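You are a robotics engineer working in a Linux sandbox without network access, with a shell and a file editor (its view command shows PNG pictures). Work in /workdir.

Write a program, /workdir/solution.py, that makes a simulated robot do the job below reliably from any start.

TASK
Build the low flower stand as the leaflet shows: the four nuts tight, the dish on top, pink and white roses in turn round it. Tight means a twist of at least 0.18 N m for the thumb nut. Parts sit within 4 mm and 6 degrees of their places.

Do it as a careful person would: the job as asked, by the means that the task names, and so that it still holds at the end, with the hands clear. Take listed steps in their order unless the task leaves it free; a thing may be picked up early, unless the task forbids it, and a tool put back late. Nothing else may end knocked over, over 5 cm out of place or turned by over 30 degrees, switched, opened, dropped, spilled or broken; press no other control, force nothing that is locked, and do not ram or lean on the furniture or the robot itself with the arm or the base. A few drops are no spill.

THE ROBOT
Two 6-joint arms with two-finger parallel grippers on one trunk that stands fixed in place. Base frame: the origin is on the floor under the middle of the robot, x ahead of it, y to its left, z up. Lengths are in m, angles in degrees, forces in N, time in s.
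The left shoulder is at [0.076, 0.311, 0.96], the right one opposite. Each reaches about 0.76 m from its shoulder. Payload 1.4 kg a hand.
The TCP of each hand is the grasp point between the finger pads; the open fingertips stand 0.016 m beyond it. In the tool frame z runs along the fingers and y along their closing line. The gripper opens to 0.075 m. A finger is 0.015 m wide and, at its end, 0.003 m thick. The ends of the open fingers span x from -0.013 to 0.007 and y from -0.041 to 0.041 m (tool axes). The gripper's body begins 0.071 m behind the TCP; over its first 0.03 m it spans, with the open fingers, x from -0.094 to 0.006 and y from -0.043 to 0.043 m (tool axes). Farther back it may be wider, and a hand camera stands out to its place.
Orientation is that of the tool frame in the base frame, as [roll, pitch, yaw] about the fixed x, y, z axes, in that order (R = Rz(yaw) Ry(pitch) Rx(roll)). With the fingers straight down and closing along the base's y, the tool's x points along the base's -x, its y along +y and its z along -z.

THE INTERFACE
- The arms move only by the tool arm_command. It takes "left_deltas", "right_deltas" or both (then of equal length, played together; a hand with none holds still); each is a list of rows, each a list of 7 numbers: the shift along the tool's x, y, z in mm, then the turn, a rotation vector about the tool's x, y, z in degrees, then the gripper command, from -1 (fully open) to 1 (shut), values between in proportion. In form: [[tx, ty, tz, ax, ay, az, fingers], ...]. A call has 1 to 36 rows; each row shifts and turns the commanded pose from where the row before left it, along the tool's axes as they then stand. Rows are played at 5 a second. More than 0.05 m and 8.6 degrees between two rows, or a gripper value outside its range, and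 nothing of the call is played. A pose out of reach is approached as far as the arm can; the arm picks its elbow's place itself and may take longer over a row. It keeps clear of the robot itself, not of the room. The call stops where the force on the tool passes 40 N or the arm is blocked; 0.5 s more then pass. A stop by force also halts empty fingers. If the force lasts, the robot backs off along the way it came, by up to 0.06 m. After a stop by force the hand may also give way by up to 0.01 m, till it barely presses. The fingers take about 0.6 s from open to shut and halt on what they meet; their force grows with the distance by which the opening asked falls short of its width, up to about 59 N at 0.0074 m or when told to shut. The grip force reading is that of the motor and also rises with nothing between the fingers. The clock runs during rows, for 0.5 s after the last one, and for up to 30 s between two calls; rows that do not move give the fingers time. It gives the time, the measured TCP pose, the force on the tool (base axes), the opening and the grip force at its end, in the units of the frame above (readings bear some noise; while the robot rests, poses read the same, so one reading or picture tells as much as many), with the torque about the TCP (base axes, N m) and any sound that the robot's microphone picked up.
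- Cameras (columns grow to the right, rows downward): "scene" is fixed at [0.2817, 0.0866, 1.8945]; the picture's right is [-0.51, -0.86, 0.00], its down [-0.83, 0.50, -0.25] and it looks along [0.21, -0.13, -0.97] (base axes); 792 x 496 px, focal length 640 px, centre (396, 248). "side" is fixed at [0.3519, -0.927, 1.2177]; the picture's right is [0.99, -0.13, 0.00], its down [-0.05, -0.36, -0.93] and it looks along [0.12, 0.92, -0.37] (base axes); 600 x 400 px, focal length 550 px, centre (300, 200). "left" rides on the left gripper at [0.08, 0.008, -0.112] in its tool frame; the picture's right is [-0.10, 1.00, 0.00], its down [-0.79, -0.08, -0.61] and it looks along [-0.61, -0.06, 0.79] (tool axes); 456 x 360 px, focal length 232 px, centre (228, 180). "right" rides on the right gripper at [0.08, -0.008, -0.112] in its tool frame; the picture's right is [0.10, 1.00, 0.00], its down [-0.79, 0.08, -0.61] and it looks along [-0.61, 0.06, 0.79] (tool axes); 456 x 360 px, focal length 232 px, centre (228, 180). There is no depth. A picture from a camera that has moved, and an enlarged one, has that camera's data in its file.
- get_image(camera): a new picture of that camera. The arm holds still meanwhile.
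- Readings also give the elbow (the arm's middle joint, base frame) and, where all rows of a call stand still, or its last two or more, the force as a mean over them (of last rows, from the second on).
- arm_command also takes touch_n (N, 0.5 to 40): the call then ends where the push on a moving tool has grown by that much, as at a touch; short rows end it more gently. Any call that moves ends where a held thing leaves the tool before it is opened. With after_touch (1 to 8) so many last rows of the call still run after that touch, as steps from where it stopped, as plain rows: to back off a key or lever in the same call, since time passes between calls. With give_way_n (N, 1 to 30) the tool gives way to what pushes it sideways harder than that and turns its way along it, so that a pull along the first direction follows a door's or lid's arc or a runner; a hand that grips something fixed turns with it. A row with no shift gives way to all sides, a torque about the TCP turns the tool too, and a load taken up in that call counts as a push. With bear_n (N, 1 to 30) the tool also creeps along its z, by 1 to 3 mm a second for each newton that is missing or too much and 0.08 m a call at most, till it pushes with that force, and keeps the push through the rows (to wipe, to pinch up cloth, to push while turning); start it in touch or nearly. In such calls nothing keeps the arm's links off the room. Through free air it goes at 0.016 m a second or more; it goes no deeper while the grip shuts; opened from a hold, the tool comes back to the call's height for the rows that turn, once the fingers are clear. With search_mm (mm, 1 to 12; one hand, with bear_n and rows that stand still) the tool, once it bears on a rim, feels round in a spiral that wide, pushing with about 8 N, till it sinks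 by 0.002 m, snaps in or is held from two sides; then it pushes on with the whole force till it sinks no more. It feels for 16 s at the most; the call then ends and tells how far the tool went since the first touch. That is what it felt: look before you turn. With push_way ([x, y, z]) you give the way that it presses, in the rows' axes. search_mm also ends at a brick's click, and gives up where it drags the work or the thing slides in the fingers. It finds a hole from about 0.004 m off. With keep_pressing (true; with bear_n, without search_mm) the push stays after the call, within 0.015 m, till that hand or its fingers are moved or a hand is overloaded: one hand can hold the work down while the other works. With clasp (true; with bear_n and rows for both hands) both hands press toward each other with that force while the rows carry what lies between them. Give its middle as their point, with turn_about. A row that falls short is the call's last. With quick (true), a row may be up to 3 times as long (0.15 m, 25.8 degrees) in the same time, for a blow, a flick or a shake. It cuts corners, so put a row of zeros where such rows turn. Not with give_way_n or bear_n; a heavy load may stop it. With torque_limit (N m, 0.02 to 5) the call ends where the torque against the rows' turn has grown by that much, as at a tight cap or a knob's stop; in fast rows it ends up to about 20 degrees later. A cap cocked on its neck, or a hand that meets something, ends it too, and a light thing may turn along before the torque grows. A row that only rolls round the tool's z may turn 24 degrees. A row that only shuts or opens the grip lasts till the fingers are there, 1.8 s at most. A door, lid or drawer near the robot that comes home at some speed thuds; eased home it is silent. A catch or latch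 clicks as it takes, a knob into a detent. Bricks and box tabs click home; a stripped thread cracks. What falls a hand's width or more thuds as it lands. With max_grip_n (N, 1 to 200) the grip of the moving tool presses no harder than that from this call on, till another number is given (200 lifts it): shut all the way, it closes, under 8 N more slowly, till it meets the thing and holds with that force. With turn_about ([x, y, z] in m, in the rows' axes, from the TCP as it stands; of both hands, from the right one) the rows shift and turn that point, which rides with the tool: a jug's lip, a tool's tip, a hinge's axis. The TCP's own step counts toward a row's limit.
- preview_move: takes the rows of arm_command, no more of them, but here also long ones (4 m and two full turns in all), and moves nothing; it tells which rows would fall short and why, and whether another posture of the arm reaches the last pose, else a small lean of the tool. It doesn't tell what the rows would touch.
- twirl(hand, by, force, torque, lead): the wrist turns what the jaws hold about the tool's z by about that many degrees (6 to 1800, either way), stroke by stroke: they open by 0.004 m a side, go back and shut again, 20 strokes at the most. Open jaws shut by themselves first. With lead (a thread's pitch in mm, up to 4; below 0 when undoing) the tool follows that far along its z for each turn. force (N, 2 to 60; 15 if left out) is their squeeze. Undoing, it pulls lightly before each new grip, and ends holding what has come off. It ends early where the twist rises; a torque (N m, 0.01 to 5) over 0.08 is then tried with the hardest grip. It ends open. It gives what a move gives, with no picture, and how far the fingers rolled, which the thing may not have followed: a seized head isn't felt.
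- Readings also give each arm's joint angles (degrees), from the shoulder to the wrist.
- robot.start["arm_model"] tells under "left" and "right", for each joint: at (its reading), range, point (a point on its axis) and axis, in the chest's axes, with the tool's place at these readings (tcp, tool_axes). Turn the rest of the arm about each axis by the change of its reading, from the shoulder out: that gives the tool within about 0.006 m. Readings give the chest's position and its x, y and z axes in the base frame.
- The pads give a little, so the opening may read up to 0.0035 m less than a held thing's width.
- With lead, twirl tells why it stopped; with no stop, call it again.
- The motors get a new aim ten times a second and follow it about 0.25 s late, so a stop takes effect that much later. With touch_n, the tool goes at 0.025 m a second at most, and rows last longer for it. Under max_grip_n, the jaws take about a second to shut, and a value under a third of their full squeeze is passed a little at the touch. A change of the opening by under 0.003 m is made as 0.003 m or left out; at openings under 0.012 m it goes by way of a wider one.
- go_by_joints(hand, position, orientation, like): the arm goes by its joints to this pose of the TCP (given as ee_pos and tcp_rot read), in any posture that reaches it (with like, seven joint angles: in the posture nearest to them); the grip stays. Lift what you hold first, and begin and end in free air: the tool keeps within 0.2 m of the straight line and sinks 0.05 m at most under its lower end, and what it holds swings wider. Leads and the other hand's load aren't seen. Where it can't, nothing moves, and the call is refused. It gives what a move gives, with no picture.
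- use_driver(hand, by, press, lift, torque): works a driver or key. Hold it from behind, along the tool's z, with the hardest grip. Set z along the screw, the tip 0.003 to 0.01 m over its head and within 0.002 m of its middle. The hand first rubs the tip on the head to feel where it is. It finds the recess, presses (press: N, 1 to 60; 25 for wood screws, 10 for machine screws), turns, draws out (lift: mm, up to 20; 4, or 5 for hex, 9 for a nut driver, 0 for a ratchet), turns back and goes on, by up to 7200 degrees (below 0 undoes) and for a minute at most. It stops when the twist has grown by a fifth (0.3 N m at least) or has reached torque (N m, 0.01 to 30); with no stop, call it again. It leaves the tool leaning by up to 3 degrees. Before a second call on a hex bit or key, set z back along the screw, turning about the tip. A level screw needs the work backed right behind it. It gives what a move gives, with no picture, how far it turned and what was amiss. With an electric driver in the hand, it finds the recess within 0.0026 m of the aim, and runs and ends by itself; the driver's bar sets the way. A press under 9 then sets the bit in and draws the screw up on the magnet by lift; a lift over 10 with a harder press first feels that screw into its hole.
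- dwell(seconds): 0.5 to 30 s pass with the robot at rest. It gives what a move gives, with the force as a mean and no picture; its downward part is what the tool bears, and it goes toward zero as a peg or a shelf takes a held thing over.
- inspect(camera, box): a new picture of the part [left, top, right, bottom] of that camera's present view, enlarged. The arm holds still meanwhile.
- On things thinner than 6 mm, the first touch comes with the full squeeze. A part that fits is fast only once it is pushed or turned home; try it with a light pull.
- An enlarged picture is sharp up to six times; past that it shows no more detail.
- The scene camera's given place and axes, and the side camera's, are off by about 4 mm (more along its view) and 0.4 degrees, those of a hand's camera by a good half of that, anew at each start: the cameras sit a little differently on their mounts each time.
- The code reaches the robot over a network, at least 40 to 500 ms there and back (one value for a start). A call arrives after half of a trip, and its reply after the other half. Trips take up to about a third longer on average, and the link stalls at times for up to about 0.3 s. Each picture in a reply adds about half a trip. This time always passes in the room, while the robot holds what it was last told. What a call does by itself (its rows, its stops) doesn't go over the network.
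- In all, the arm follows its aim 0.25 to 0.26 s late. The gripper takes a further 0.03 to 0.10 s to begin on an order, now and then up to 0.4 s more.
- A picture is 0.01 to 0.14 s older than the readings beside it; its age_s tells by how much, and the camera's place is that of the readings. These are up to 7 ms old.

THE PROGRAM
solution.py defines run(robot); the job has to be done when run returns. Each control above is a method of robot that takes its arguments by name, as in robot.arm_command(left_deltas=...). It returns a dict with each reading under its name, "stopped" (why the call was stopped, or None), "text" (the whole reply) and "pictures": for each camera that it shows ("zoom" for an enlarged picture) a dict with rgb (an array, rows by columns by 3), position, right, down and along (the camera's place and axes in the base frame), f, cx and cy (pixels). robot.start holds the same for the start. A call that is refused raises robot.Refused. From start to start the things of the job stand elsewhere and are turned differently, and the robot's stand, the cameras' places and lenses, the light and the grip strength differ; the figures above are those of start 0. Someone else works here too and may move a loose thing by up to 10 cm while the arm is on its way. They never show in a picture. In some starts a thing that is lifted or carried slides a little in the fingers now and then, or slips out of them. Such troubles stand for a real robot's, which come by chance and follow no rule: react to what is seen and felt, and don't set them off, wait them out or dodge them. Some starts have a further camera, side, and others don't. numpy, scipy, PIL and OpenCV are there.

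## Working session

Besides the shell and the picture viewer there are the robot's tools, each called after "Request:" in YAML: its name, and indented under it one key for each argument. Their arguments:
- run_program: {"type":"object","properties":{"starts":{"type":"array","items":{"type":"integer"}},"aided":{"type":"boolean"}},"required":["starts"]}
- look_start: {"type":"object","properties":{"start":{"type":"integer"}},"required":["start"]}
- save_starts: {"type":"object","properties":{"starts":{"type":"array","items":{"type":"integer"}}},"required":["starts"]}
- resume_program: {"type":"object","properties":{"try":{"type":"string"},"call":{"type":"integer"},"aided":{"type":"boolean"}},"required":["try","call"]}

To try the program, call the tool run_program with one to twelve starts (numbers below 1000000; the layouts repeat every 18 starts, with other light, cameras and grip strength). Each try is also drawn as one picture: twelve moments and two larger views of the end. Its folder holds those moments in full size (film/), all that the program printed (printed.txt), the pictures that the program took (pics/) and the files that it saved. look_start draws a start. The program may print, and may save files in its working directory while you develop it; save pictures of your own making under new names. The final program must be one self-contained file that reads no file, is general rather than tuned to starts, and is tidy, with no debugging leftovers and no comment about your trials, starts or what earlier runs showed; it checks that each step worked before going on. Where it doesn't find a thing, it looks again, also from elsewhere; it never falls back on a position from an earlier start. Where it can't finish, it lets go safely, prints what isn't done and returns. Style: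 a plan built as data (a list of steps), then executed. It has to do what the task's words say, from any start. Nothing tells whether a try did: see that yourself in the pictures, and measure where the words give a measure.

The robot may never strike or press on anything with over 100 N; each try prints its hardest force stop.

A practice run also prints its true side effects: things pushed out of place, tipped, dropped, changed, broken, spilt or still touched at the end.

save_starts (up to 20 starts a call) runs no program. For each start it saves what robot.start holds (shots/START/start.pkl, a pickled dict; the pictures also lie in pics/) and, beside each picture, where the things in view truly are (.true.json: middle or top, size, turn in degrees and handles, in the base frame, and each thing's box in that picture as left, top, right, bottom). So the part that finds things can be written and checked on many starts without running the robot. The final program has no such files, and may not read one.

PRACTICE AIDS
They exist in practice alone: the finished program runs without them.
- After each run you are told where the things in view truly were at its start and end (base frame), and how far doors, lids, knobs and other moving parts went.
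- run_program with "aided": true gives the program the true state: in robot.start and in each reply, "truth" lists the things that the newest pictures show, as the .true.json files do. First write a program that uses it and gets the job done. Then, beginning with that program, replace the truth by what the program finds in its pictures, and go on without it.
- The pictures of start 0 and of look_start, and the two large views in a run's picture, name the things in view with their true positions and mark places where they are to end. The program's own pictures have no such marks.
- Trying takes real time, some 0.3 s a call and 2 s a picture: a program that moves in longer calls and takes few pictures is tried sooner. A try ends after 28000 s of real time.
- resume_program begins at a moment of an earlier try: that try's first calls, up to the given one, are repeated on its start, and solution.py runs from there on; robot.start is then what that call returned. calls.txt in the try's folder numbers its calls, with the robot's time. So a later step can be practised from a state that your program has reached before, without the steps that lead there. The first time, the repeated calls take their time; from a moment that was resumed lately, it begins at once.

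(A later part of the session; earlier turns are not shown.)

```bash
cd /workdir; cat dev/work.py
```

```text
# ---------------------------------------------------------------- taking and placing

# Where on the fingers (tool x, z) the part's axis lies and how high on the part (mm), its width there and
# the opening to come with (mm), the squeeze and the part's weight (N), the tilts that may be used (degrees),
# the angle after which the part looks the same (degrees) and how far it is lifted free (mm).
Grip = collections.namedtuple("Grip", "pinch height width opening squeeze weight tilts period lift")
STEP = 7.5
AZIMUTHS = np.arange(0, 360, STEP)
GRIPS = {
    "post": Grip((0, 3), 82, 12, 30, 59, 0.6, range(61, 77, 3), 90, 48),
    "plate": Grip((6, 13), 7, 36, 56, 59, 2.7, range(35, 56, 3), 90, 30),
    "nut": Grip((6, 14), 3, 25, 42, 25, 0.7, range(30, 56, 5), STEP, 25),
    "dish": Grip((0, 3), 92, 40, 62, 59, 2.6, range(45, 76, 5), 45, 35),
    "rose": Grip((0, 6), 47, 38, 50, 15, 0.1, range(40, 76, 5), STEP, 35),
}


def hold(grip, azimuth, tilt):
    """The hand's pose in the frame of the part that it holds, from angles in degrees."""
    R = hand(azimuth * DEG, tilt * DEG, np.zeros(3))[:3, :3]
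    return pose(R, (UP * grip.height - R @ (grip.pinch[0], 0, grip.pinch[1])) * MM)


def backed(T, distance):
    return shifted(T, -distance * T[:3, 2])


def around(p, radius, low, high):
    return p + np.array([(a * radius, b * radius, z) for a, b in CORNERS for z in (low, high)])


class Handling:
    """Chooses how to hold parts, takes them, and brings them to a pose."""

    def __init__(self, room):
        self.room = room

    def ease(self, arm, part, H, opening):
        """How easily the hand gets to H, where it holds the part, and away: 0 or less if not at all."""
        grip, room = GRIPS[part.name], self.room
        lifted = shifted(H, UP * grip.lift * MM)
        if any(arm.chain.leeway(arm.chain.angles(X)) < 0 for X in (H, lifted)):
            return -1.0
        qs = [arm.solve(X) for X in (H, backed(H, 0.02), backed(H, 0.05), lifted)]
        leeway = min(arm.chain.leeway(q) for q in qs)
        if leeway < 2 * DEG:
            return -1.0
        gap = room.clearance(arm, qs, opening * MM, [part] + room.other(arm).bodies, False, slack=grip.height < 10).min()
        return min(gap / (10 * MM), leeway / (12 * DEG), 1.0) + 0.1 * gap / 0.03 + 0.1 * leeway

    def arcs(self, arm, nut, place, grasp):
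        """From each azimuth, how many degrees a hand with this grasp can turn a nut at that place clockwise."""
        qs = {i: arm.solve(spun(place, azimuth) @ grasp) for i, azimuth in enumerate(AZIMUTHS)}
        qs = {i: q for i, q in qs.items() if arm.chain.leeway(q) > 4 * DEG}
        free = np.zeros(len(AZIMUTHS), bool)
        if qs:
            free[list(qs)] = self.room.clearance(arm, list(qs.values()), 46 * MM, [nut] + self.room.other(arm).bodies,
                                                 False, 0.012, True) > 6 * MM
        return STEP * np.array([min(np.argmin(np.roll(free, -i - 1)[::-1]) - 1, 20) for i in range(len(free))])

    def placings(self, arm, part, goal, grasp, turns):
        """How easily a hand with this grasp holds the part at the goal, turned by each of these angles."""
        eases = np.array([self.ease(arm, part, spun(goal, turn) @ grasp, GRIPS[part.name].width + 10) for turn in turns])
        if part.name == "nut" and goal[2, 3] > TABLE + 0.1:
            return np.minimum(1.5 * eases, self.arcs(arm, part, goal, grasp) / 150)
        return eases

    def choose(self, arm, part, T, goal):
        """The easiest grasp that takes the part from T to the goal, after its ease."""
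        grip, best = GRIPS[part.name], (-1.0, None)
        azimuths = AZIMUTHS[AZIMUTHS % (90 if part.name == "post" else STEP) == 0]
        for tilt in grip.tilts:
            placing = self.placings(arm, part, goal, hold(grip, 0, tilt), azimuths)
            placing = np.array([placing[(azimuths - azimuth) % grip.period == 0].max() for azimuth in azimuths])
            liking = 1 - 0.008 * (tilt - grip.tilts[0])
            for azimuth, ease in zip(azimuths, placing):
                if ease * liking > max(best[0], 0):
                    grasp = hold(grip, azimuth, tilt)
                    low, high = sorted((ease, self.ease(arm, part, T @ grasp, grip.opening)))
                    best = max(best, (low * liking * (0.8 + 0.2 * min(high, 1)), grasp), key=lambda option: option[0])
        return best

    def handiest(self, parts, goal):
        """Of all ways to bring one of these parts to the goal: the best one's ease, grasp, arm and part."""
        options = []
        for arm, part in sorted(itertools.product(self.room.arms, parts), key=lambda pair: norm(pair[0].chain.origin - pair[1].p)):
            options.append((*self.choose(arm, part, part.T, goal), arm, part))
            if options[-1][0] > 0.5:
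                break
        return max(options, key=lambda option: option[0])

    def facing(self, arm, place):
        """The place, turned by whole periods to where the arm holds its part most easily, or None."""
        turns = np.arange(0, 360, GRIPS[arm.held.name].period)
        eases = self.placings(arm, arm.held, place, inv(arm.held.seat), turns)
        return spun(place, turns[np.argmax(eases)]) if eases.max() > 0 else None

    def fetch(self, parts, place):
        """Get one of these parts into a hand that can bring it to the place. Returns the arm and the part's goal."""
        for _ in range(4):
            arm = self.holding()
            if not arm:
                ease, grasp, arm, part = self.handiest(parts, place)
                LOG('fetch', part.name, arm.side, ease, part.p, None if grasp is None else lean_of(grasp @ np.diag([1, -1, -1, 1])) / DEG)
                if ease <= 0:
                    self.relay(parts, place)
                    continue
                self.take(arm, part, grasp)
            goal = self.facing(arm, place)
            if goal is not None:
                return arm, goal
            self.relay([arm.held], place)
        raise Trouble(f"no arm can bring a {parts[0].name} to its place")

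    def relay(self, parts, place):
        """Set one of these parts down on the table where an arm can take it on to the place."""
        room, arm = self.room, self.holding()
        for T in itertools.islice(room.free_places(parts[0], upright(UP * TABLE)), 12):
            if any(self.choose(other, parts[0], T, place)[0] > 0.1 for other in room.arms):
                if not self.holding():
                    ease, grasp, arm, part = self.handiest(parts, T)
                    if ease <= 0:
                        continue
                    self.take(arm, part, grasp)
                goal = self.facing(arm, T)
                if goal is not None:
                    LOG('RELAY', arm.held.name, goal[:3, 3])
                    return self.set_down(arm, goal)
        raise Trouble(f"no arm can bring a {parts[0].name} to its place")

    def set_down(self, arm, goal):
        part = arm.held
        self.room.travel(arm, shifted(goal, UP * 0.02) @ inv(part.seat))
        self.room.look([arm], None, {part: doubt(2, 2)})
        self.sink(arm, goal, 1.5)
        self.let_go(arm, None)
        part.T = shifted(goal, (part.p - goal[:3, 3]) * [1, 1, 0])

    def holding(self):
        return next((arm for arm in self.room.arms if arm.held), None)

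    def take(self, arm, part, grasp):
        """Grip a part and lift it free."""
        room, grip = self.room, GRIPS[part.name]
        arm.open_to(grip.opening * MM)
        room.travel(arm, backed(part.T @ grasp, 0.05))
        free = {part: doubt(1.0, 1.0, 0.01, 0.5) if part.holder else doubt(2, 1, 0.01, 0.01)}
        for distance in (0.015, 0):
            seen, found = tally(room.look([arm], around(part.p, 0.06, 0, 0.1), free), body=part)
            if found < max(10, 0.4 * seen):
                raise Trouble(f"the {part.name} is not where it was")
            arm.glide(backed(part.T @ grasp, distance))
        arm.settle(part.T @ grasp, 1.5 * MM)
        LOG('settle miss', twist_to(arm.hand.T, part.T @ grasp) / U, arm.trim / DEG)
        arm.shut(grip.squeeze)
        LOG('shut', arm.opening, arm.reply[arm.side + '_gripper_force'], twist_to(arm.hand.T, part.T @ grasp) / U)
        if abs(arm.opening - (grip.width - 1) * MM) > 4 * MM:
            raise Trouble(f"the {part.name} is not between the fingers")
        part.T = shifted(part.T, -arm.hand.T[:3, 1] * (apply(inv(arm.hand.T), apply(part.T, UP * grip.height * MM))[1]))
        arm.carry(part, grip.weight)
        arm.glide(shifted(arm.hand.T, UP * grip.lift * MM), 0.006)

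    def sight(self, arm, points, unsure=1.0):
        """Measure the held part against the things round these points, from both hands."""
        counts = self.room.look([arm, self.room.other(arm)], points, {arm.held: doubt(1.2 * unsure, unsure)})
        seen, found = tally(counts, body=arm.held)
        return found > max(12, 0.5 * seen)

    def carry(self, arm, T, points):
        """Bring the held part to T, with the other hand's camera on these points, and see how it lies in the fingers."""
        self.room.travel(arm, T @ inv(arm.held.seat))
        self.room.watch(arm, points)
        if not self.sight(arm, points, 2):
            raise Trouble(f"the {arm.held.name} is not seen in the fingers")

    def hover(self, arm, T, points, within):
        """Bring the held part to T, in free air, by what both hands' cameras show."""
        part = arm.held
        arm.glide(T @ inv(part.seat), 0.005)
        for _ in range(4):
            arm.settle(T @ inv(part.seat), within, 3, part.seat)
            self.sight(arm, points)
            miss = twist_to(part.T, T)
            LOG('hover', miss / U, arm.trim / DEG)
            if norm(miss[:2]) < 1.3 * within and abs(miss[2]) < 3.5 * MM and norm(miss[3:]) < 1.3 * DEG:
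                break

    def fits(self, arm, T):
        """Whether the arm can hold its part at T."""
        q = arm.solve(T @ inv(arm.held.seat))
        return arm.chain.leeway(q) > 2 * DEG and self.room.clearance(arm, [q], arm.opening, load=False)[0] > 2 * MM

    def press(self, arm, steps, point=(0, 0, 0)):
        """Go through (part pose, force) steps, pushing at a point of the held part."""
        seat = arm.held.seat
        if arm.bear([(T @ inv(seat), force) for T, force in steps], apply(seat, point)):
            raise Trouble(f"the {arm.held.name} met something")

    def sink(self, arm, goal, force):
        """Let the held part down to its goal, press it home, and ease off."""
        part = arm.held
        heights = np.linspace(part.p[2] - goal[2, 3], 0, int(abs(part.p[2] - goal[2, 3]) / (3 * MM)) + 2)
        self.press(arm, [(shifted(goal, UP * z), -1.0 * UP) for z in heights] + [(goal, -force * s * UP) for s in (0.6, 1, 1, 1, 1)])
        LOG('sunk', twist_to(goal, part.T) / U)
        arm.load = 0.0
        self.press(arm, [(shifted(goal, UP * (part.p[2] - goal[2, 3])), -force * s * UP) for s in (0.6, 0.3, 0.1, 0.1, 0.1)])

    def sits(self, part, goal):
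        miss = twist_to(goal, part.T)
        LOG('sits', part.name, miss / U)
        return norm(miss[:2]) < 2.5 * MM and abs(miss[2]) < 1.8 * MM and norm(miss[3:5]) < 2.5 * DEG

    def raise_to(self, arm, T):
        arm.load = GRIPS[arm.held.name].weight
        arm.glide(shifted(arm.hand.T, UP * (T[2, 3] - arm.held.p[2])), 0.005)

    def lower(self, arm, goal, height, points, within, force):
        """Let the held part down from that height onto its goal."""
        part = arm.held
        for _ in range(4):
            self.hover(arm, shifted(goal, UP * (height + 4 * MM)), points, within)
            self.sink(arm, goal, force)
            if self.sight(arm, points) and self.sits(part, goal):
                return
            self.raise_to(arm, shifted(goal, UP * (height + 0.008)))
        raise Trouble(f"the {part.name} does not go onto its place")

    def let_go(self, arm, holder):
        width = GRIPS[arm.held.name].width
        arm.release(holder)
        arm.open_to((width + 10) * MM)
        arm.glide(backed(arm.hand.T, 0.05))


# ---------------------------------------------------------------- the steps of the leaflet

class Builder(Handling):
    def loose(self, name, tint=None):
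        """The parts of a kind that are not yet in the stand."""
        base = self.room.named("base")[0]
        return [part for part in self.room.named(name) if base not in part.lineage() and part.tint == tint]

    def leave(self, arm, holder, goal, points):
        """Let go of the part, and see that it stays at its goal."""
        part = arm.held
        self.let_go(arm, holder)
        counts = self.room.look([arm, self.room.other(arm)], points, {part: doubt(1.0, 1.0)})
        LOG('left', part.name, tally(counts, body=part), twist_to(goal, part.T) / U)
        part.T = goal

    def fit_post(self, socket):
        """Set a post's lowest corner into the socket, push it into the socket's corner, and stand it up there."""
        base = self.room.named("base")[0]
        arm, goal = self.fetch(self.loose("post"), base.T @ upright(socket + UP * SOCKET_FLOOR))
        post, mouth = arm.held, shifted(goal, UP * (SOCKET_TOP - SOCKET_FLOOR))
        points = around(mouth[:3, 3], 0.02, -0.02, 0.06)
        self.carry(arm, shifted(mouth, UP * 0.015), points)

        def leaning(corner, inside, lean, height):
            R = rot(np.cross(UP, unit(corner)) * lean * DEG)
            return pose(R @ mouth[:3, :3], mouth[:3, 3] + (corner * (6 - inside) + UP * height - R @ corner * 6) * MM)

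        corners = sorted((mouth[:3, :3] @ (a, b, 0) for a, b in CORNERS), key=lambda way: way @ arm.hand.T[:3, 2])
        for corner in [way for way in corners if self.fits(arm, leaning(way, 3, 10, 2))][:2] * 2:
            self.hover(arm, leaning(corner, 3, 10, 3), points, 1.5 * MM)
            self.press(arm, [(leaning(corner, 3, 10, -1), -1.5 * s * UP) for s in (0.3, 0.6, 1, 1, 1)]
                       + [(leaning(corner, 3 - 3 * s, 10, -2), 1.3 * s * corner - 1.5 * UP) for s in (0.2, 0.4, 0.6, 0.8, 1, 1, 1, 1)]
                       + [(leaning(corner, 0, 10 - 10 * s, -3), (1.3 - 0.5 * s) * corner - (1.5 + s) * UP) for s in np.linspace(0.1, 1, 10)]
                       + [(leaning(corner, 0, 0, -5), s * corner - 2.5 * UP) for s in (0.55, 0.3, 0, 0, 0)])
            miss = twist_to(mouth, post.T)
            LOG('entered', miss / U)
            if miss[2] < -5 * MM and norm(miss[:2]) < 4.5 * MM:
                self.sink(arm, goal, 4)
                if self.sight(arm, points) and self.sits(post, goal):
                    return self.leave(arm, base, goal, points)
            self.raise_to(arm, shifted(mouth, UP * 0.012))
        raise Trouble("the post does not go into its socket")

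    def lay_plate(self):
        base = self.room.named("base")[0]
        arm, goal = self.fetch(self.loose("plate"), base.T @ upright(UP * (SOCKET_FLOOR + SHOULDER)))
        points = around(goal[:3, 3], 0.085, -0.04, 0.03)
        self.carry(arm, shifted(goal, UP * 0.028), points)
        self.lower(arm, goal, STUD_TIP - SHOULDER, points, 1.0 * MM, 3)
        self.leave(arm, base, goal, points)

    def start_nut(self, place):
        """Set a nut on its stud and give it its first turn. Returns the arm, still round the nut, and the nut."""
        arm, goal = self.fetch(self.loose("nut"), shifted(place, UP * THREAD))
        nut, points = arm.held, around(place[:3, 3], 0.03, -0.02, 0.03)
        self.carry(arm, shifted(goal, UP * 0.02), points)
        self.lower(arm, goal, STUD_TIP - SHOULDER - PLATE_TOP - THREAD, points, 1.0 * MM, 1.5)
        grasp = inv(nut.seat)
        arc = self.arcs(arm, nut, goal, grasp)[0]
        path = self.swing(arm, goal, grasp, 0, -arc)
        self.make_room(arm, path)
        arm.follow(path, force=-1.5 * UP)
        arm.release(self.room.named("base")[0])
        nut.T = goal
        return arm, nut

    def swing(self, arm, T, grasp, start, end):
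        return [arm.solve(spun(T, azimuth) @ grasp) for azimuth in np.linspace(start, end, int(abs(end - start) / 8) + 2)]

    def make_room(self, arm, path):
        if self.room.clearance(arm, path, 46 * MM, self.room.things, False).min() < 15 * MM:
            self.room.park(self.room.other(arm))

    def nut_height(self, arm, nut, place):
        """How far the nut stands above its seat."""
        nut.T = upright((*place[:2, 3], nut.p[2]))
        helper = self.room.other(arm)
        counts = self.room.look([arm] + [helper] * (not self.room.parked(helper)), around(place[:3, 3], 0.04, -0.03, 0.03),
                                {nut: doubt(0.5, 1, 1.5)})
        seen, found = tally(counts, body=nut)
        LOG('height', twist_to(place, nut.T)[:5] / U[:5], seen, found)
        if found < max(10, 0.4 * seen):
            raise Trouble("the nut is not seen on its stud")
        return nut.p[2] - place[2, 3]

    def screw_nut(self, socket):
        """Run a nut down in light strokes, and tighten it with the hardest grip."""
        room, grip = self.room, GRIPS["nut"]
        place = room.named("base")[0].T @ upright(socket + UP * (SOCKET_FLOOR + SHOULDER + PLATE_TOP))
        arm, nut = self.start_nut(place)
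        level = shifted(place, UP * 3 * MM)
        grasps = [hold(grip._replace(pinch=(5, 15)), 0, tilt) for tilt in grip.tilts]
        arcs = np.array([self.arcs(arm, nut, level, grasp) for grasp in grasps])
        best, first = np.unravel_index(np.argmax(arcs), arcs.shape)
        grasp, start, arc = grasps[best], spun(level, AZIMUTHS[first]), arcs.max()
        LOG('arc', arm.side, grip.tilts[best], wrap(yaw_of(start)) / DEG, arc)
        self.make_room(arm, self.swing(arm, start, grasp, 0, -arc))
        height = THREAD
        for stroke in range(int(10 * 360 / arc)):
            if stroke % 4 == 3:
                height = self.nut_height(arm, nut, place)
            arm.open_to(46 * MM, later=True)
            ahead = apply(inv(start), arm.hand.p + arm.hand.T[:3, 2])
            path = self.swing(arm, start, grasp, (math.atan2(ahead[1], ahead[0]) / DEG - 90) % -360 + 90, 0)
            arm.follow(path, 0.06, quick=True, max_grip_n=200)
            LOG('back', twist_to(arm.pose_at(path[-1]), arm.hand.T) / U, arm.trim / DEG)
            arm.learn_trim(path[-1])
            if height > 0.2 * MM:
                turn = min(arc, 360 * height / PITCH)
                arm.open_to((grip.width - 2.5) * MM, later=True)
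                path = self.swing(arm, start, grasp, 0, -turn)
                starting = height > THREAD - 1 * MM
                arm.follow(path, 0.033 if starting else 0.05, force=-(1.5 if starting else 0.3) * UP, quick=not starting)
                LOG('stroke', stroke, twist_to(arm.pose_at(path[-1]), arm.hand.T) / U, arm.wrench, arm.opening, arm.reply[arm.side + '_gripper_force'])
                height -= PITCH * turn / 360
                nut.T = shifted(place, UP * max(height, 0))
            elif self.tighten(arm, self.swing(arm, start, grasp, 0, -arc)):
                break
        else:
            raise Trouble("the nut does not get tight")
        arm.open_to(46 * MM)
        arm.glide(backed(arm.hand.T, 0.05))
        if abs(self.nut_height(arm, nut, place)) > 1.5 * MM:
            raise Trouble("the nut is not down on the plate")
        nut.T = place

    def tighten(self, arm, path):
        """Turn along the path bit by bit with the hardest grip. Returns whether the twist has got to TIGHT."""
        arm.open_to(0, later=True)
        for q in path[1:]:
            if arm.play([q + arm.offset(q)]):
                return False
            LOG('  twist', arm.wrench, twist_to(arm.pose_at(q), arm.hand.T) / U, arm.opening)
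            if arm.wrench[5] > TIGHT:
                arm.shiver(q, size=1.0, rows=6)
                LOG('  shivered', arm.wrench, twist_to(arm.pose_at(q), arm.hand.T) / U)
                if arm.wrench[5] > TIGHT:
                    return True
        return False

    def set_dish(self):
        plate = self.room.named("plate")[0]
        arm, goal = self.fetch(self.loose("dish"), plate.T @ upright(UP * PLATE_TOP))
        points = around(goal[:3, 3], 0.075, -0.01, 0.09)
        self.carry(arm, shifted(goal, UP * 0.034), points)
        self.lower(arm, goal, BOSS_TOP - PLATE_TOP, points, 1.0 * MM, 3)
        self.leave(arm, plate, goal, points)

    def plant_rose(self, tint, hole):
        room, dish = self.room, self.room.named("dish")[0]
        turn = round((yaw_of(room.named("base")[0].T) - yaw_of(dish.T)) / (45 * DEG)) * 45
        arm, goal = self.fetch(self.loose("rose", tint), spun(dish.T, turn) @ upright(hole + UP * (FOAM - STEM_DEPTH)))
        seat, points = inv(dish.T) @ goal, around(goal[:3, 3], 0.04, 0.01, 0.09)
        self.carry(arm, shifted(goal, UP * (STEM_DEPTH + 0.012)), points)
        room.look([arm, room.other(arm)], around(dish.p, 0.085, -0.02, 0.09), {dish: doubt(0.5, 1.0, 0.01, 0.01)})
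        goal = dish.T @ seat
        LOG('dish', dish.p, wrap(yaw_of(dish.T) - yaw_of(room.named("base")[0].T), 45 * DEG) / DEG)
        self.lower(arm, goal, STEM_DEPTH, points, 1.0 * MM, 2)
        self.leave(arm, dish, goal, points)

    def withdraw(self):
        """Take both hands out of the way, with what they hold."""
        for arm in sorted(self.room.arms, key=lambda arm: self.room.clearance(arm, [arm.q], arm.opening)[0]):
            arm.get_in_step()
            if not arm.held:
                arm.open_to(max(arm.opening, 50 * MM))
            if self.room.clearance(arm, [arm.q], arm.opening)[0] < 5 * MM:
                arm.glide(shifted(arm.hand.T, UP * GRIPS[arm.held.name].lift * MM) if arm.held else backed(arm.hand.T, 0.04))
            self.room.park(arm)

    def prepare(self):
        room = self.room
        for arm in room.arms:
            room.park(arm)
            room.find_fingers(arm)
        room.survey()
        for arm in room.arms:
            room.calibrate(arm)

    def plan(self):
        """The steps, in the leaflet's order and from the far corners to the near ones."""
        base = self.room.named("base")[0]
        sockets = sorted(SOCKETS, key=lambda socket: -norm(apply(base.T, socket)[:2]))
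        return ([("a post", self.fit_post, socket) for socket in sockets] + [("the plate", self.lay_plate)]
                + [("a nut", self.screw_nut, socket) for socket in sockets] + [("the dish", self.set_dish)]
                + [("a pink rose", self.plant_rose, "pink", hole) for hole in HOLES[0::2]]
                + [("a white rose", self.plant_rose, "white", hole) for hole in HOLES[1::2]])

    def do(self, action, *details):
        """Do a step; where it goes wrong, clear the view, look round and try again."""
        for tries_left in (3, 2, 1, 0):
            try:
                self.room.review()
                return action(*details)
            except Trouble as trouble:
                if not tries_left:
                    raise
                LOG('TROUBLE', trouble)
                print("Trying again:", trouble)
                self.withdraw()
```

```bash
cd /workdir; cat dev/room.py
```

```text
# ---------------------------------------------------------------- what stands where

ON_TABLE = doubt(5, 4, 0.01, 0.01)
DICE = np.random.default_rng(0)
CONTENTS = {"post rack": ("post", POST_SLOTS), "rose rack": ("rose", ROSE_SLOTS)}


class Room:
    """The things on the table, as the cameras show them."""

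    def __init__(self, robot):
        self.robot, self.things = robot, []
        self.arms = [Arm(robot, "left"), Arm(robot, "right")]
        self.scene = Body("scene", None, camera_pose(robot.start["pictures"]["scene"]))
        self.lenses = {camera: View(robot.start["pictures"][camera.name], camera)
                       for camera in [self.scene] + [arm.camera for arm in self.arms]}

    def named(self, name):
        return [thing for thing in self.things if thing.name == name]

    def marks(self):
        """The things whose edges are known well enough to measure by."""
        return [thing for thing in self.things if thing.name != "leaflet"]

    def other(self, arm):
        return self.arms[arm is self.arms[0]]

    def view(self, camera, points=None, border=12):
        """A new picture, enlarged to these points if there are any."""
        screens = [arm.hand for arm in self.arms] + [arm.links for arm in self.arms if arm.camera is not camera]
        if points is None:
            return View(self.robot.get_image(camera=camera.name)["pictures"][camera.name], camera, screens)
        lens = self.lenses[camera]
        pixels = np.clip(lens.project(np.array(points)), 0, lens.size)
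        half = lens.size / 2 * np.clip(((np.ptp(pixels, axis=0) + 2 * border) / lens.size).max(), 1 / 6, 1)
        middle = np.clip((pixels.min(0) + pixels.max(0)) / 2, half, lens.size - half)
        box = np.round(np.concatenate([middle - half, middle + half])).astype(int).tolist()
        return View(self.robot.inspect(camera=camera.name, box=box)["pictures"]["zoom"], camera, screens)

    def close_up(self, camera, things, border=12):
        return self.view(camera, np.vstack([apply(thing.T, thing.shape.surface) for thing in things]), border)

    def family(self, thing):
        return [body for body in self.things if thing in body.lineage()]

    def add(self, name):
        thing = Body(name, SHAPES[name], upright((0, 0, 0)))
        part, slots = CONTENTS.get(name, (None, []))
        self.things += [thing] + [Body(part, SHAPES[part], upright(slot), thing) for slot in slots]
        return thing

    def find(self, thing, view, where=True):
        """Look for a thing all over the table. Returns whether it was found."""
        family = self.family(thing)
        outlined = [body for body in family if body.name != "rose"]
        first, results = thing.T, []
        for score, thing.T in spot(view, thing.name, [body for body in self.things if body not in family], where):
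            turns = (0,) if thing.name == "nut" else range(-20, 25, 5) if thing.name == "dish" else (-3, 0, 3)
            seen, found = seek(view, thing, ON_TABLE, outlined, self.things, 10 * MM * view.f / norm(thing.p - view.camera.p),
                               [thing.T @ upright((0, 0, 0), turn * DEG) for turn in turns], 2)
            results.append((score + found / (seen + 1) * (0.3 if thing.name == "nut" else 1), thing.T))
        score, T = max(results, key=lambda r: r[0], default=(0, None))
        LOG('find', thing.name, np.round([r[0] for r in results], 2))
        thing.T = T if score > (0.85 if thing.name == "nut" else 1.15) else first
        return thing.T is T

    def survey(self):
        """Find everything in the scene camera's picture, and that camera's height over the table with it."""
        view, given = self.view(self.scene), self.scene.p
        for name in ["dish", "base", "plate", "rose rack", "post rack"] + 4 * ["nut"]:
            if not self.find(self.add(name), view):
                raise Trouble(f"the {name} is not to be seen")
        loose = [thing for thing in self.things if not thing.holder]
        middle = self.named("base")[0].p[:2]
        if not self.find(self.add("leaflet"), view, (norm(GRID) > norm(middle)) & (norm(GRID - middle) < 0.45)):
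            self.things.pop()
        views = [self.close_up(self.scene, self.family(thing)) for thing in loose if thing.name != "nut"]
        views.append(self.close_up(self.scene, self.named("nut")))
        free = {self.scene: doubt(4, 0.4, height=20), **{thing: ON_TABLE for thing in loose}}
        counts = fit(views, [thing for thing in self.marks() if thing.name != "rose"], self.things, free, (6, 4, 3, 2, 1.5, 1.2))
        LOG('survey', [(t.name, tally(counts, body=t)) for t in loose], (self.scene.p - given) / MM)
        SHOW('survey', views, self.things)
        for arm in self.arms:
            arm.errors[11] += (self.scene.p - given)[2] / 2
        self.sort_roses()
        self.tabletop = ConvexHull(np.vstack([apply(t.T, t.shape.surface)[:, :2] for t in self.marks()])).equations

    def sort_roses(self):
        """The four reddest roses are the pink ones."""
        roses = self.named("rose")
        view, crown = self.close_up(self.scene, roses), np.pad(circle(9, 12), ((0, 0), (0, 1)), constant_values=54) * MM
        colours = np.array([np.median(view.colours(view.project(apply(rose.T, crown))), axis=0) for rose in roses])
        redness = (colours[:, 0] - colours[:, 1]) / colours.sum(1)
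        LOG('redness', redness * 100)
        for rose, value in zip(roses, redness):
            rose.tint = "pink" if value > np.median(redness) else "white"

    def still_there(self, view, thing):
        """Whether the picture shows the thing where it was, or too little of that place to tell."""
        seat = thing.seat
        seen, found = tally(fit([view], [body for body in self.family(thing) if body.name != "rose"], self.things,
                                {thing: doubt(1, 0.3, 0.01, 0.01)}, (1.5, 1.2)))
        thing.seat = seat
        MATCH.append((thing.name, seen, found))
        least, share = (8, 0.25) if thing.name == "nut" else (40, 0.5)
        return not thing.lost and (seen < least or found > share * seen)

    def find_again(self, view, thing):
        """Look for a thing upright on the table, near where it was."""
        before = thing.T
        if not self.find(thing, view, norm(GRID - thing.p[:2]) < 0.16):
            return False
        family = [body for body in self.family(thing) if body.name != "rose"]
        fit([self.close_up(self.scene, family)], family, self.things, {thing: ON_TABLE}, (6, 4, 3, 2, 1.5, 1.2))
        if self.family(thing)[1:]:
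            thing.T = min((spun(thing.T, turn) for turn in range(0, 360, LOOKS[thing.name][2])),
                          key=lambda T: abs(wrap(yaw_of(T) - yaw_of(before))))
        LOG('FOUND AGAIN', thing.name, twist_to(before, thing.T) / U)
        thing.lost = False
        return True

    def review(self):
        """Find anew the things on the table that are no longer where they were."""
        for again in (False, True):
            view = self.view(self.scene)
            MATCH.clear()
            missing = [thing for thing in self.marks() if not thing.holder
                       and not (self.still_there(view, thing) or thing.name in LOOKS and self.find_again(view, thing))]
            LOG('review', ' '.join('%s %d/%d' % (n, f, s) for n, s, f in MATCH), [t.name for t in missing])
            if not missing:
                return
            for arm in self.arms:
                self.park(arm)
        for thing in missing:
            if thing.lost:
                self.search(thing)

    def search(self, thing):
        raise Stop("lost " + thing.name)

    def free_places(self, part, T):
        """Poses like T, moved to free places on the table, the handiest for both arms first."""
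        spots = np.pad(GRID[::7, ::7].reshape(-1, 2), ((0, 0), (0, 1)))
        spots = spots[(spots[:, :2] @ self.tabletop[:, :2].T + self.tabletop[:, 2]).max(1) < -0.015]
        outline, given = part.shape.surface[::5] @ T[:3, :3].T + UP * T[2, 3], []
        middle = outline.mean(0) * [1, 1, 0]
        for spot in sorted(spots, key=lambda spot: max(norm(spot - arm.chain.origin) for arm in self.arms)):
            points = outline + spot - middle
            if all(norm(spot - other) > 0.04 for other in given) and all(
                    body.shape.clearance(apply(inv(body.T), points), 0.04).min() > 0.035 for body in self.things if body is not part):
                given.append(spot)
                yield pose(T[:3, :3], spot - middle + UP * T[2, 3])

    def lock(self, arm, view):
        """Lay the things on their edges in a picture of the hand's camera by moving the hand. Returns whether they do."""
        targets = [thing for thing in self.marks() if not any(a.hand in thing.lineage() for a in self.arms)]
        first, best = arm.hand.T, (0, 0, arm.hand.T, arm.hand_doubt())
        for covariance in (arm.hand_doubt(), 2 * arm.hand_doubt() + doubt(6, 1.2)):
            arm.hand.T, unsure = first, math.sqrt(np.trace(covariance[3:, 3:]))
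            guesses = [first] + [nudged(first, twist) for twist in
                                 DICE.multivariate_normal(np.zeros(6), covariance, 80 if unsure > 1.2 * DEG else 0)]
            seen, found = seek(view, arm.hand, covariance, targets, self.things, view.f * (0.02 + 2 * unsure), guesses, 5)
            LOG('lock', arm.side, seen, found, twist_to(first, arm.hand.T) / U)
            if found > 1.2 * best[1] + 10:
                best = (seen, found, arm.hand.T, covariance)
            if found > 0.65 * seen:
                break
        seen, found, arm.hand.T, covariance = best
        if found < max(25, 0.45 * seen):
            arm.hand.T = first
            return False
        arm.doubt[12:, 12:] += covariance - arm.hand_doubt()
        return True

    def look(self, arms, points=None, free=None):
        """Fit the hands and the free things to pictures of these points. Returns the edge counts."""
        views, free = {arm: self.view(arm.camera, points) for arm in arms}, free or {}
        first = {**{arm.hand: arm.hand.seat for arm in arms}, **{thing: thing.seat for thing in free}}
        views = {arm: view for arm, view in views.items() if self.lock(arm, view)}
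        if not views:
            return {}
        for thing, covariance in free.items():
            for view in views.values():
                reach = (2 * MM + 2 * math.sqrt(covariance[0, 0])) * view.f / norm(thing.p - view.camera.p)
                seek(view, thing, covariance, self.family(thing), self.things, reach)
        counts = fit(views.values(), self.marks(), self.things, {**{arm.hand: arm.hand_doubt() for arm in views}, **free},
                     (4, 3, 2, 1.5, 1.2, 1), first)
        LOG('look', [(t.name, [tally(counts, v, t) for v in views.values()], twist_to(t.T @ inv(t.seat) @ first[t], t.T) / U) for t in free])
        SHOW('look', views.values(), self.marks(), self.things)
        for arm in views:
            arm.learn()
        return counts

    def viewpoints(self, arm, middle, rises, distances):
        """Hand poses within reach from which the arm's camera shows that point beside the fingers."""
        for bearing, rise, far, turn in itertools.product(range(-180, 180, 15), rises, distances, (0, -25, 25)):
            T = hand((bearing + turn) * DEG, (70 - rise) * DEG, np.zeros(3))
            eye = middle + far * (math.sin(rise * DEG) * UP - math.cos(rise * DEG) * heading(bearing * DEG))
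            T = shifted(T, eye - (T @ arm.camera.seat)[:3, 3])
            if arm.chain.leeway(arm.chain.angles(T)) > 8 * DEG:
                yield T

    def share_in_sight(self, arm, T, points):
        """The share of these points that the arm's camera would show with its hand at T."""
        view, other = copy.copy(self.lenses[arm.camera]), self.other(arm)
        view.camera, view.screens = Body("", None, T @ arm.camera.seat), [other.hand, other.links, Body("", arm.hand.shape, T)]
        return view.shows(points + 0.015 * unit(view.camera.p - points), self.things, 25).mean()

    def go_to_first(self, arm, poses, gap=0.045):
        """Take the hand to the first of these poses that is free and has a clear way."""
        for T in poses:
            q = arm.solve(T)
            if self.clearance(arm, [q], arm.opening, beyond=gap + 0.005)[0] > gap and self.route(arm, q):
                self.travel(arm, T)
                return True
        return False

    def calibrate(self, arm):
        """Learn where the hand truly is from looks at the base, till two of them have matched well."""
        base, good = self.named("base")[0], 0
        points = np.array([apply(thing.T, thing.shape.bounds[0]) for thing in self.marks() if not thing.holder]
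                          + [apply(base.T, 1.3 * socket + UP * SOCKET_TOP) for socket in 2 * SOCKETS])
        for rise, far in ((55, 0.42), (38, 0.38), (50, 0.36), (30, 0.42), (62, 0.36), (42, 0.46)):
            poses = sorted(self.viewpoints(arm, base.p, [rise], [far]),
                           key=lambda T: 0.3 * norm(arm.chain.angles(T)[4:]) - self.share_in_sight(arm, T, points))
            if self.go_to_first(arm, poses, 0.07):
                seen, found = tally(self.look([arm]))
                good += found > max(150, 0.62 * seen)
            else:
                self.park(self.other(arm))
            if good == 2:
                return
        raise Trouble(f"the {arm.side} hand's camera does not find the things")

    def find_fingers(self, arm):
        """Find how the camera sits on the hand from the outline of the open fingers."""
        fingers = Body("fingers", arm.hand.shape, arm.hand.T)
        view = self.view(arm.camera, apply(arm.hand.T, [(0, y, z) for y in (-0.05, 0.05) for z in (-0.03, 0.02)]))
        view.screens, first = [], arm.camera.seat
        guesses = [arm.camera.T @ upright(UP * step * MM) for step in (0, -3, 3, -6, 6)]
        seen, found = seek(view, arm.camera, doubt(2.5, 0.15), [fingers], [], 0.06 * view.f, guesses, 3)
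        LOG('fingers', arm.side, seen, found, twist_to(first, arm.camera.seat) / U)
        SHOW('fingers', [view], [fingers], [])
        if found < 0.5 * seen:
            arm.camera.seat = first
        return found >= 0.5 * seen

    def clearance(self, arm, qs, opening, ignore=(), load=True, beyond=0.03, slack=False):
        """For each joint pose, how far the arm and its load keep from the table, the things and the other arm."""
        local = gripper_shape(round(opening / MM)).surface
        if load and arm.held:
            local = np.vstack([local, apply(arm.held.seat, arm.held.shape.surface)])
        balls = [arm.balls(q) for q in qs]
        points = np.vstack([np.vstack([apply(arm.pose_at(q), local), middles]) for q, (middles, _) in zip(qs, balls)])
        radii = np.tile(np.concatenate([np.zeros(len(local)), balls[0][1]]), len(qs))
        if slack:
            radii[np.tile(np.pad(local[:, 2] > -0.012, (0, len(balls[0][1]))), len(qs))] = -8 * MM
        gap = points[:, 2] - TABLE - radii
        other = self.other(arm)
        for body in self.things + [other.hand, other.links]:
            if body not in ignore and arm.hand not in body.lineage():
                middle, radius = body.shape.bounds
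                near = np.flatnonzero(norm(points - apply(body.T, middle)) < radius + radii + beyond)
                if len(near):
                    found = body.shape.clearance(apply(inv(body.T), points[near]), radii[near] + beyond) - radii[near]
                    gap[near] = np.minimum(gap[near], found - (0.01 if body in (other.hand, other.links) else 0))
        return np.minimum(gap.reshape(len(qs), -1).min(1), beyond)

    def route(self, arm, goal):
        """Joint poses from the present one to the goal that keep clear of everything, or None."""
        def leg(a, b):
            return list(np.linspace(a, b, int(np.abs(b - a).max() / (3.5 * DEG)) + 2))

        def clear_part(path):
            tips = np.array([arm.chain.tool(q)[:2, 3] for q in path])
            needed = np.min([gap - 3 * MM + 0.2 * norm(tips - tip) for gap, tip in ends], 0).clip(max=0.022)
            return path[:np.argmin(np.append(self.clearance(arm, path, arm.opening) >= needed, False))]

        def clear(path):
            return len(clear_part(path)) == len(path)

        def drawn(q, height, back):
            T = arm.pose_at(q)
            step = UP * height - T[:3, 2] * back
            way = [arm.solve(shifted(T, s * step)) for s in np.linspace(0, 1, int(norm(step) / 0.02) + 2)]
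            return clear_part([q] + list(itertools.takewhile(lambda step: arm.chain.leeway(step) > 3 * DEG, way[1:])))

        def shortened(path):
            for end in range(len(path) - 1, 3, -3):
                if clear(leg(path[0], path[end])):
                    return leg(path[0], path[end])[:-1] + shortened(path[end:])
            return path[:3] + shortened(path[3:]) if path[3:] else path

        ends = [(self.clearance(arm, [q], arm.opening)[0], arm.chain.tool(q)[:2, 3]) for q in (arm.q, goal)]
        if ends[1][0] < 0:
            return None
        low, trees = min(arm.hand.p[2], arm.pose_at(goal)[2, 3]), ([], [])
        for rise, back in itertools.product((0, 0.04, 0.08, 0.12, 0.17, 0.23, 0.3), (0, 0.04)):
            for tree, q in zip(trees, (arm.q, goal)):
                tree.append(drawn(q, max(low + rise - arm.pose_at(q)[2, 3], 0.02 * (rise > 0)), back))
            up, down = trees[0][-1], trees[1][-1]
            if clear(leg(up[-1], down[-1])):
                LOG('route', arm.side, rise, back, np.array([e[0] for e in ends]) / MM)
                return up + leg(up[-1], down[-1]) + down[::-1]
        for attempt in range(600):
            aim = arm.q + DICE.random() * (goal - arm.q) + DICE.normal([0, -0.25, 0, 0, 0, 0], [0.3, 0.4, 0.4, 0.4, 0.3, 0.2])
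            if arm.chain.leeway(aim) > 4 * DEG:
                for tree in trees[::(-1) ** attempt]:
                    branch = min(tree, key=lambda branch: norm((branch[-1] - aim) * [3, 3, 2, 1, 1, 0.5]))
                    tree.append(branch + clear_part(leg(branch[-1], aim)))
                    aim = tree[-1][-1]
                if np.allclose(trees[0][-1][-1], trees[1][-1][-1]):
                    LOG('route by search', arm.side, attempt)
                    return shortened(trees[0][-1] + trees[1][-1][::-1])
        return None

    def travel(self, arm, T):
        """Take the hand to T by a clear way, for which the other arm makes room if need be."""
        if arm.chain.leeway(arm.solve(T)) < 0:
            raise Trouble(f"the {arm.side} arm does not reach there")
        other = self.other(arm)
        for _ in range(4):
            arm.get_in_step()
            path = self.route(arm, arm.solve(T))
            if path is None and not other.held and not self.parked(other):
                self.park(other)
            elif path is None:
                break
            elif not arm.follow(path) and norm(arm.hand.p - T[:3, 3]) < 0.02:
                return
            else:
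                arm.in_step = False
        raise Trouble(f"the {arm.side} arm finds no clear way")

    def parked(self, arm):
        return norm(twist_to(arm.hand.T, arm.rest)) < 0.1

    def park(self, arm):
        if not self.parked(arm):
            self.travel(arm, arm.rest)

    def watch(self, arm, points):
        """Set the other arm where its camera shows the points from across the line of the arm's own."""
        helper, middle = self.other(arm), np.mean(points, axis=0)
        own = unit(middle - arm.camera.p)
        points = np.vstack([points, arm.held.p + np.outer(np.linspace(-0.01, 0.02, 12), UP)])

        def merit(T):
            sight = middle - apply(T, helper.camera.seat[:3, 3])
            return 2 * self.share_in_sight(helper, T, points) + 1 - abs(own @ unit(sight)) - 1.2 * norm(sight)

        now = merit(helper.hand.T) if self.clearance(helper, [helper.q], helper.opening)[0] > 0.02 else -9
        options = sorted(((merit(T), T) for T in self.viewpoints(helper, middle, (12, 22, 32), (0.24, 0.32, 0.42))),
                         key=lambda option: -option[0])
        LOG('watch', round(now, 2), round(options[0][0], 2))
        self.go_to_first(helper, [T for value, T in options if value > now + 0.2])
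```

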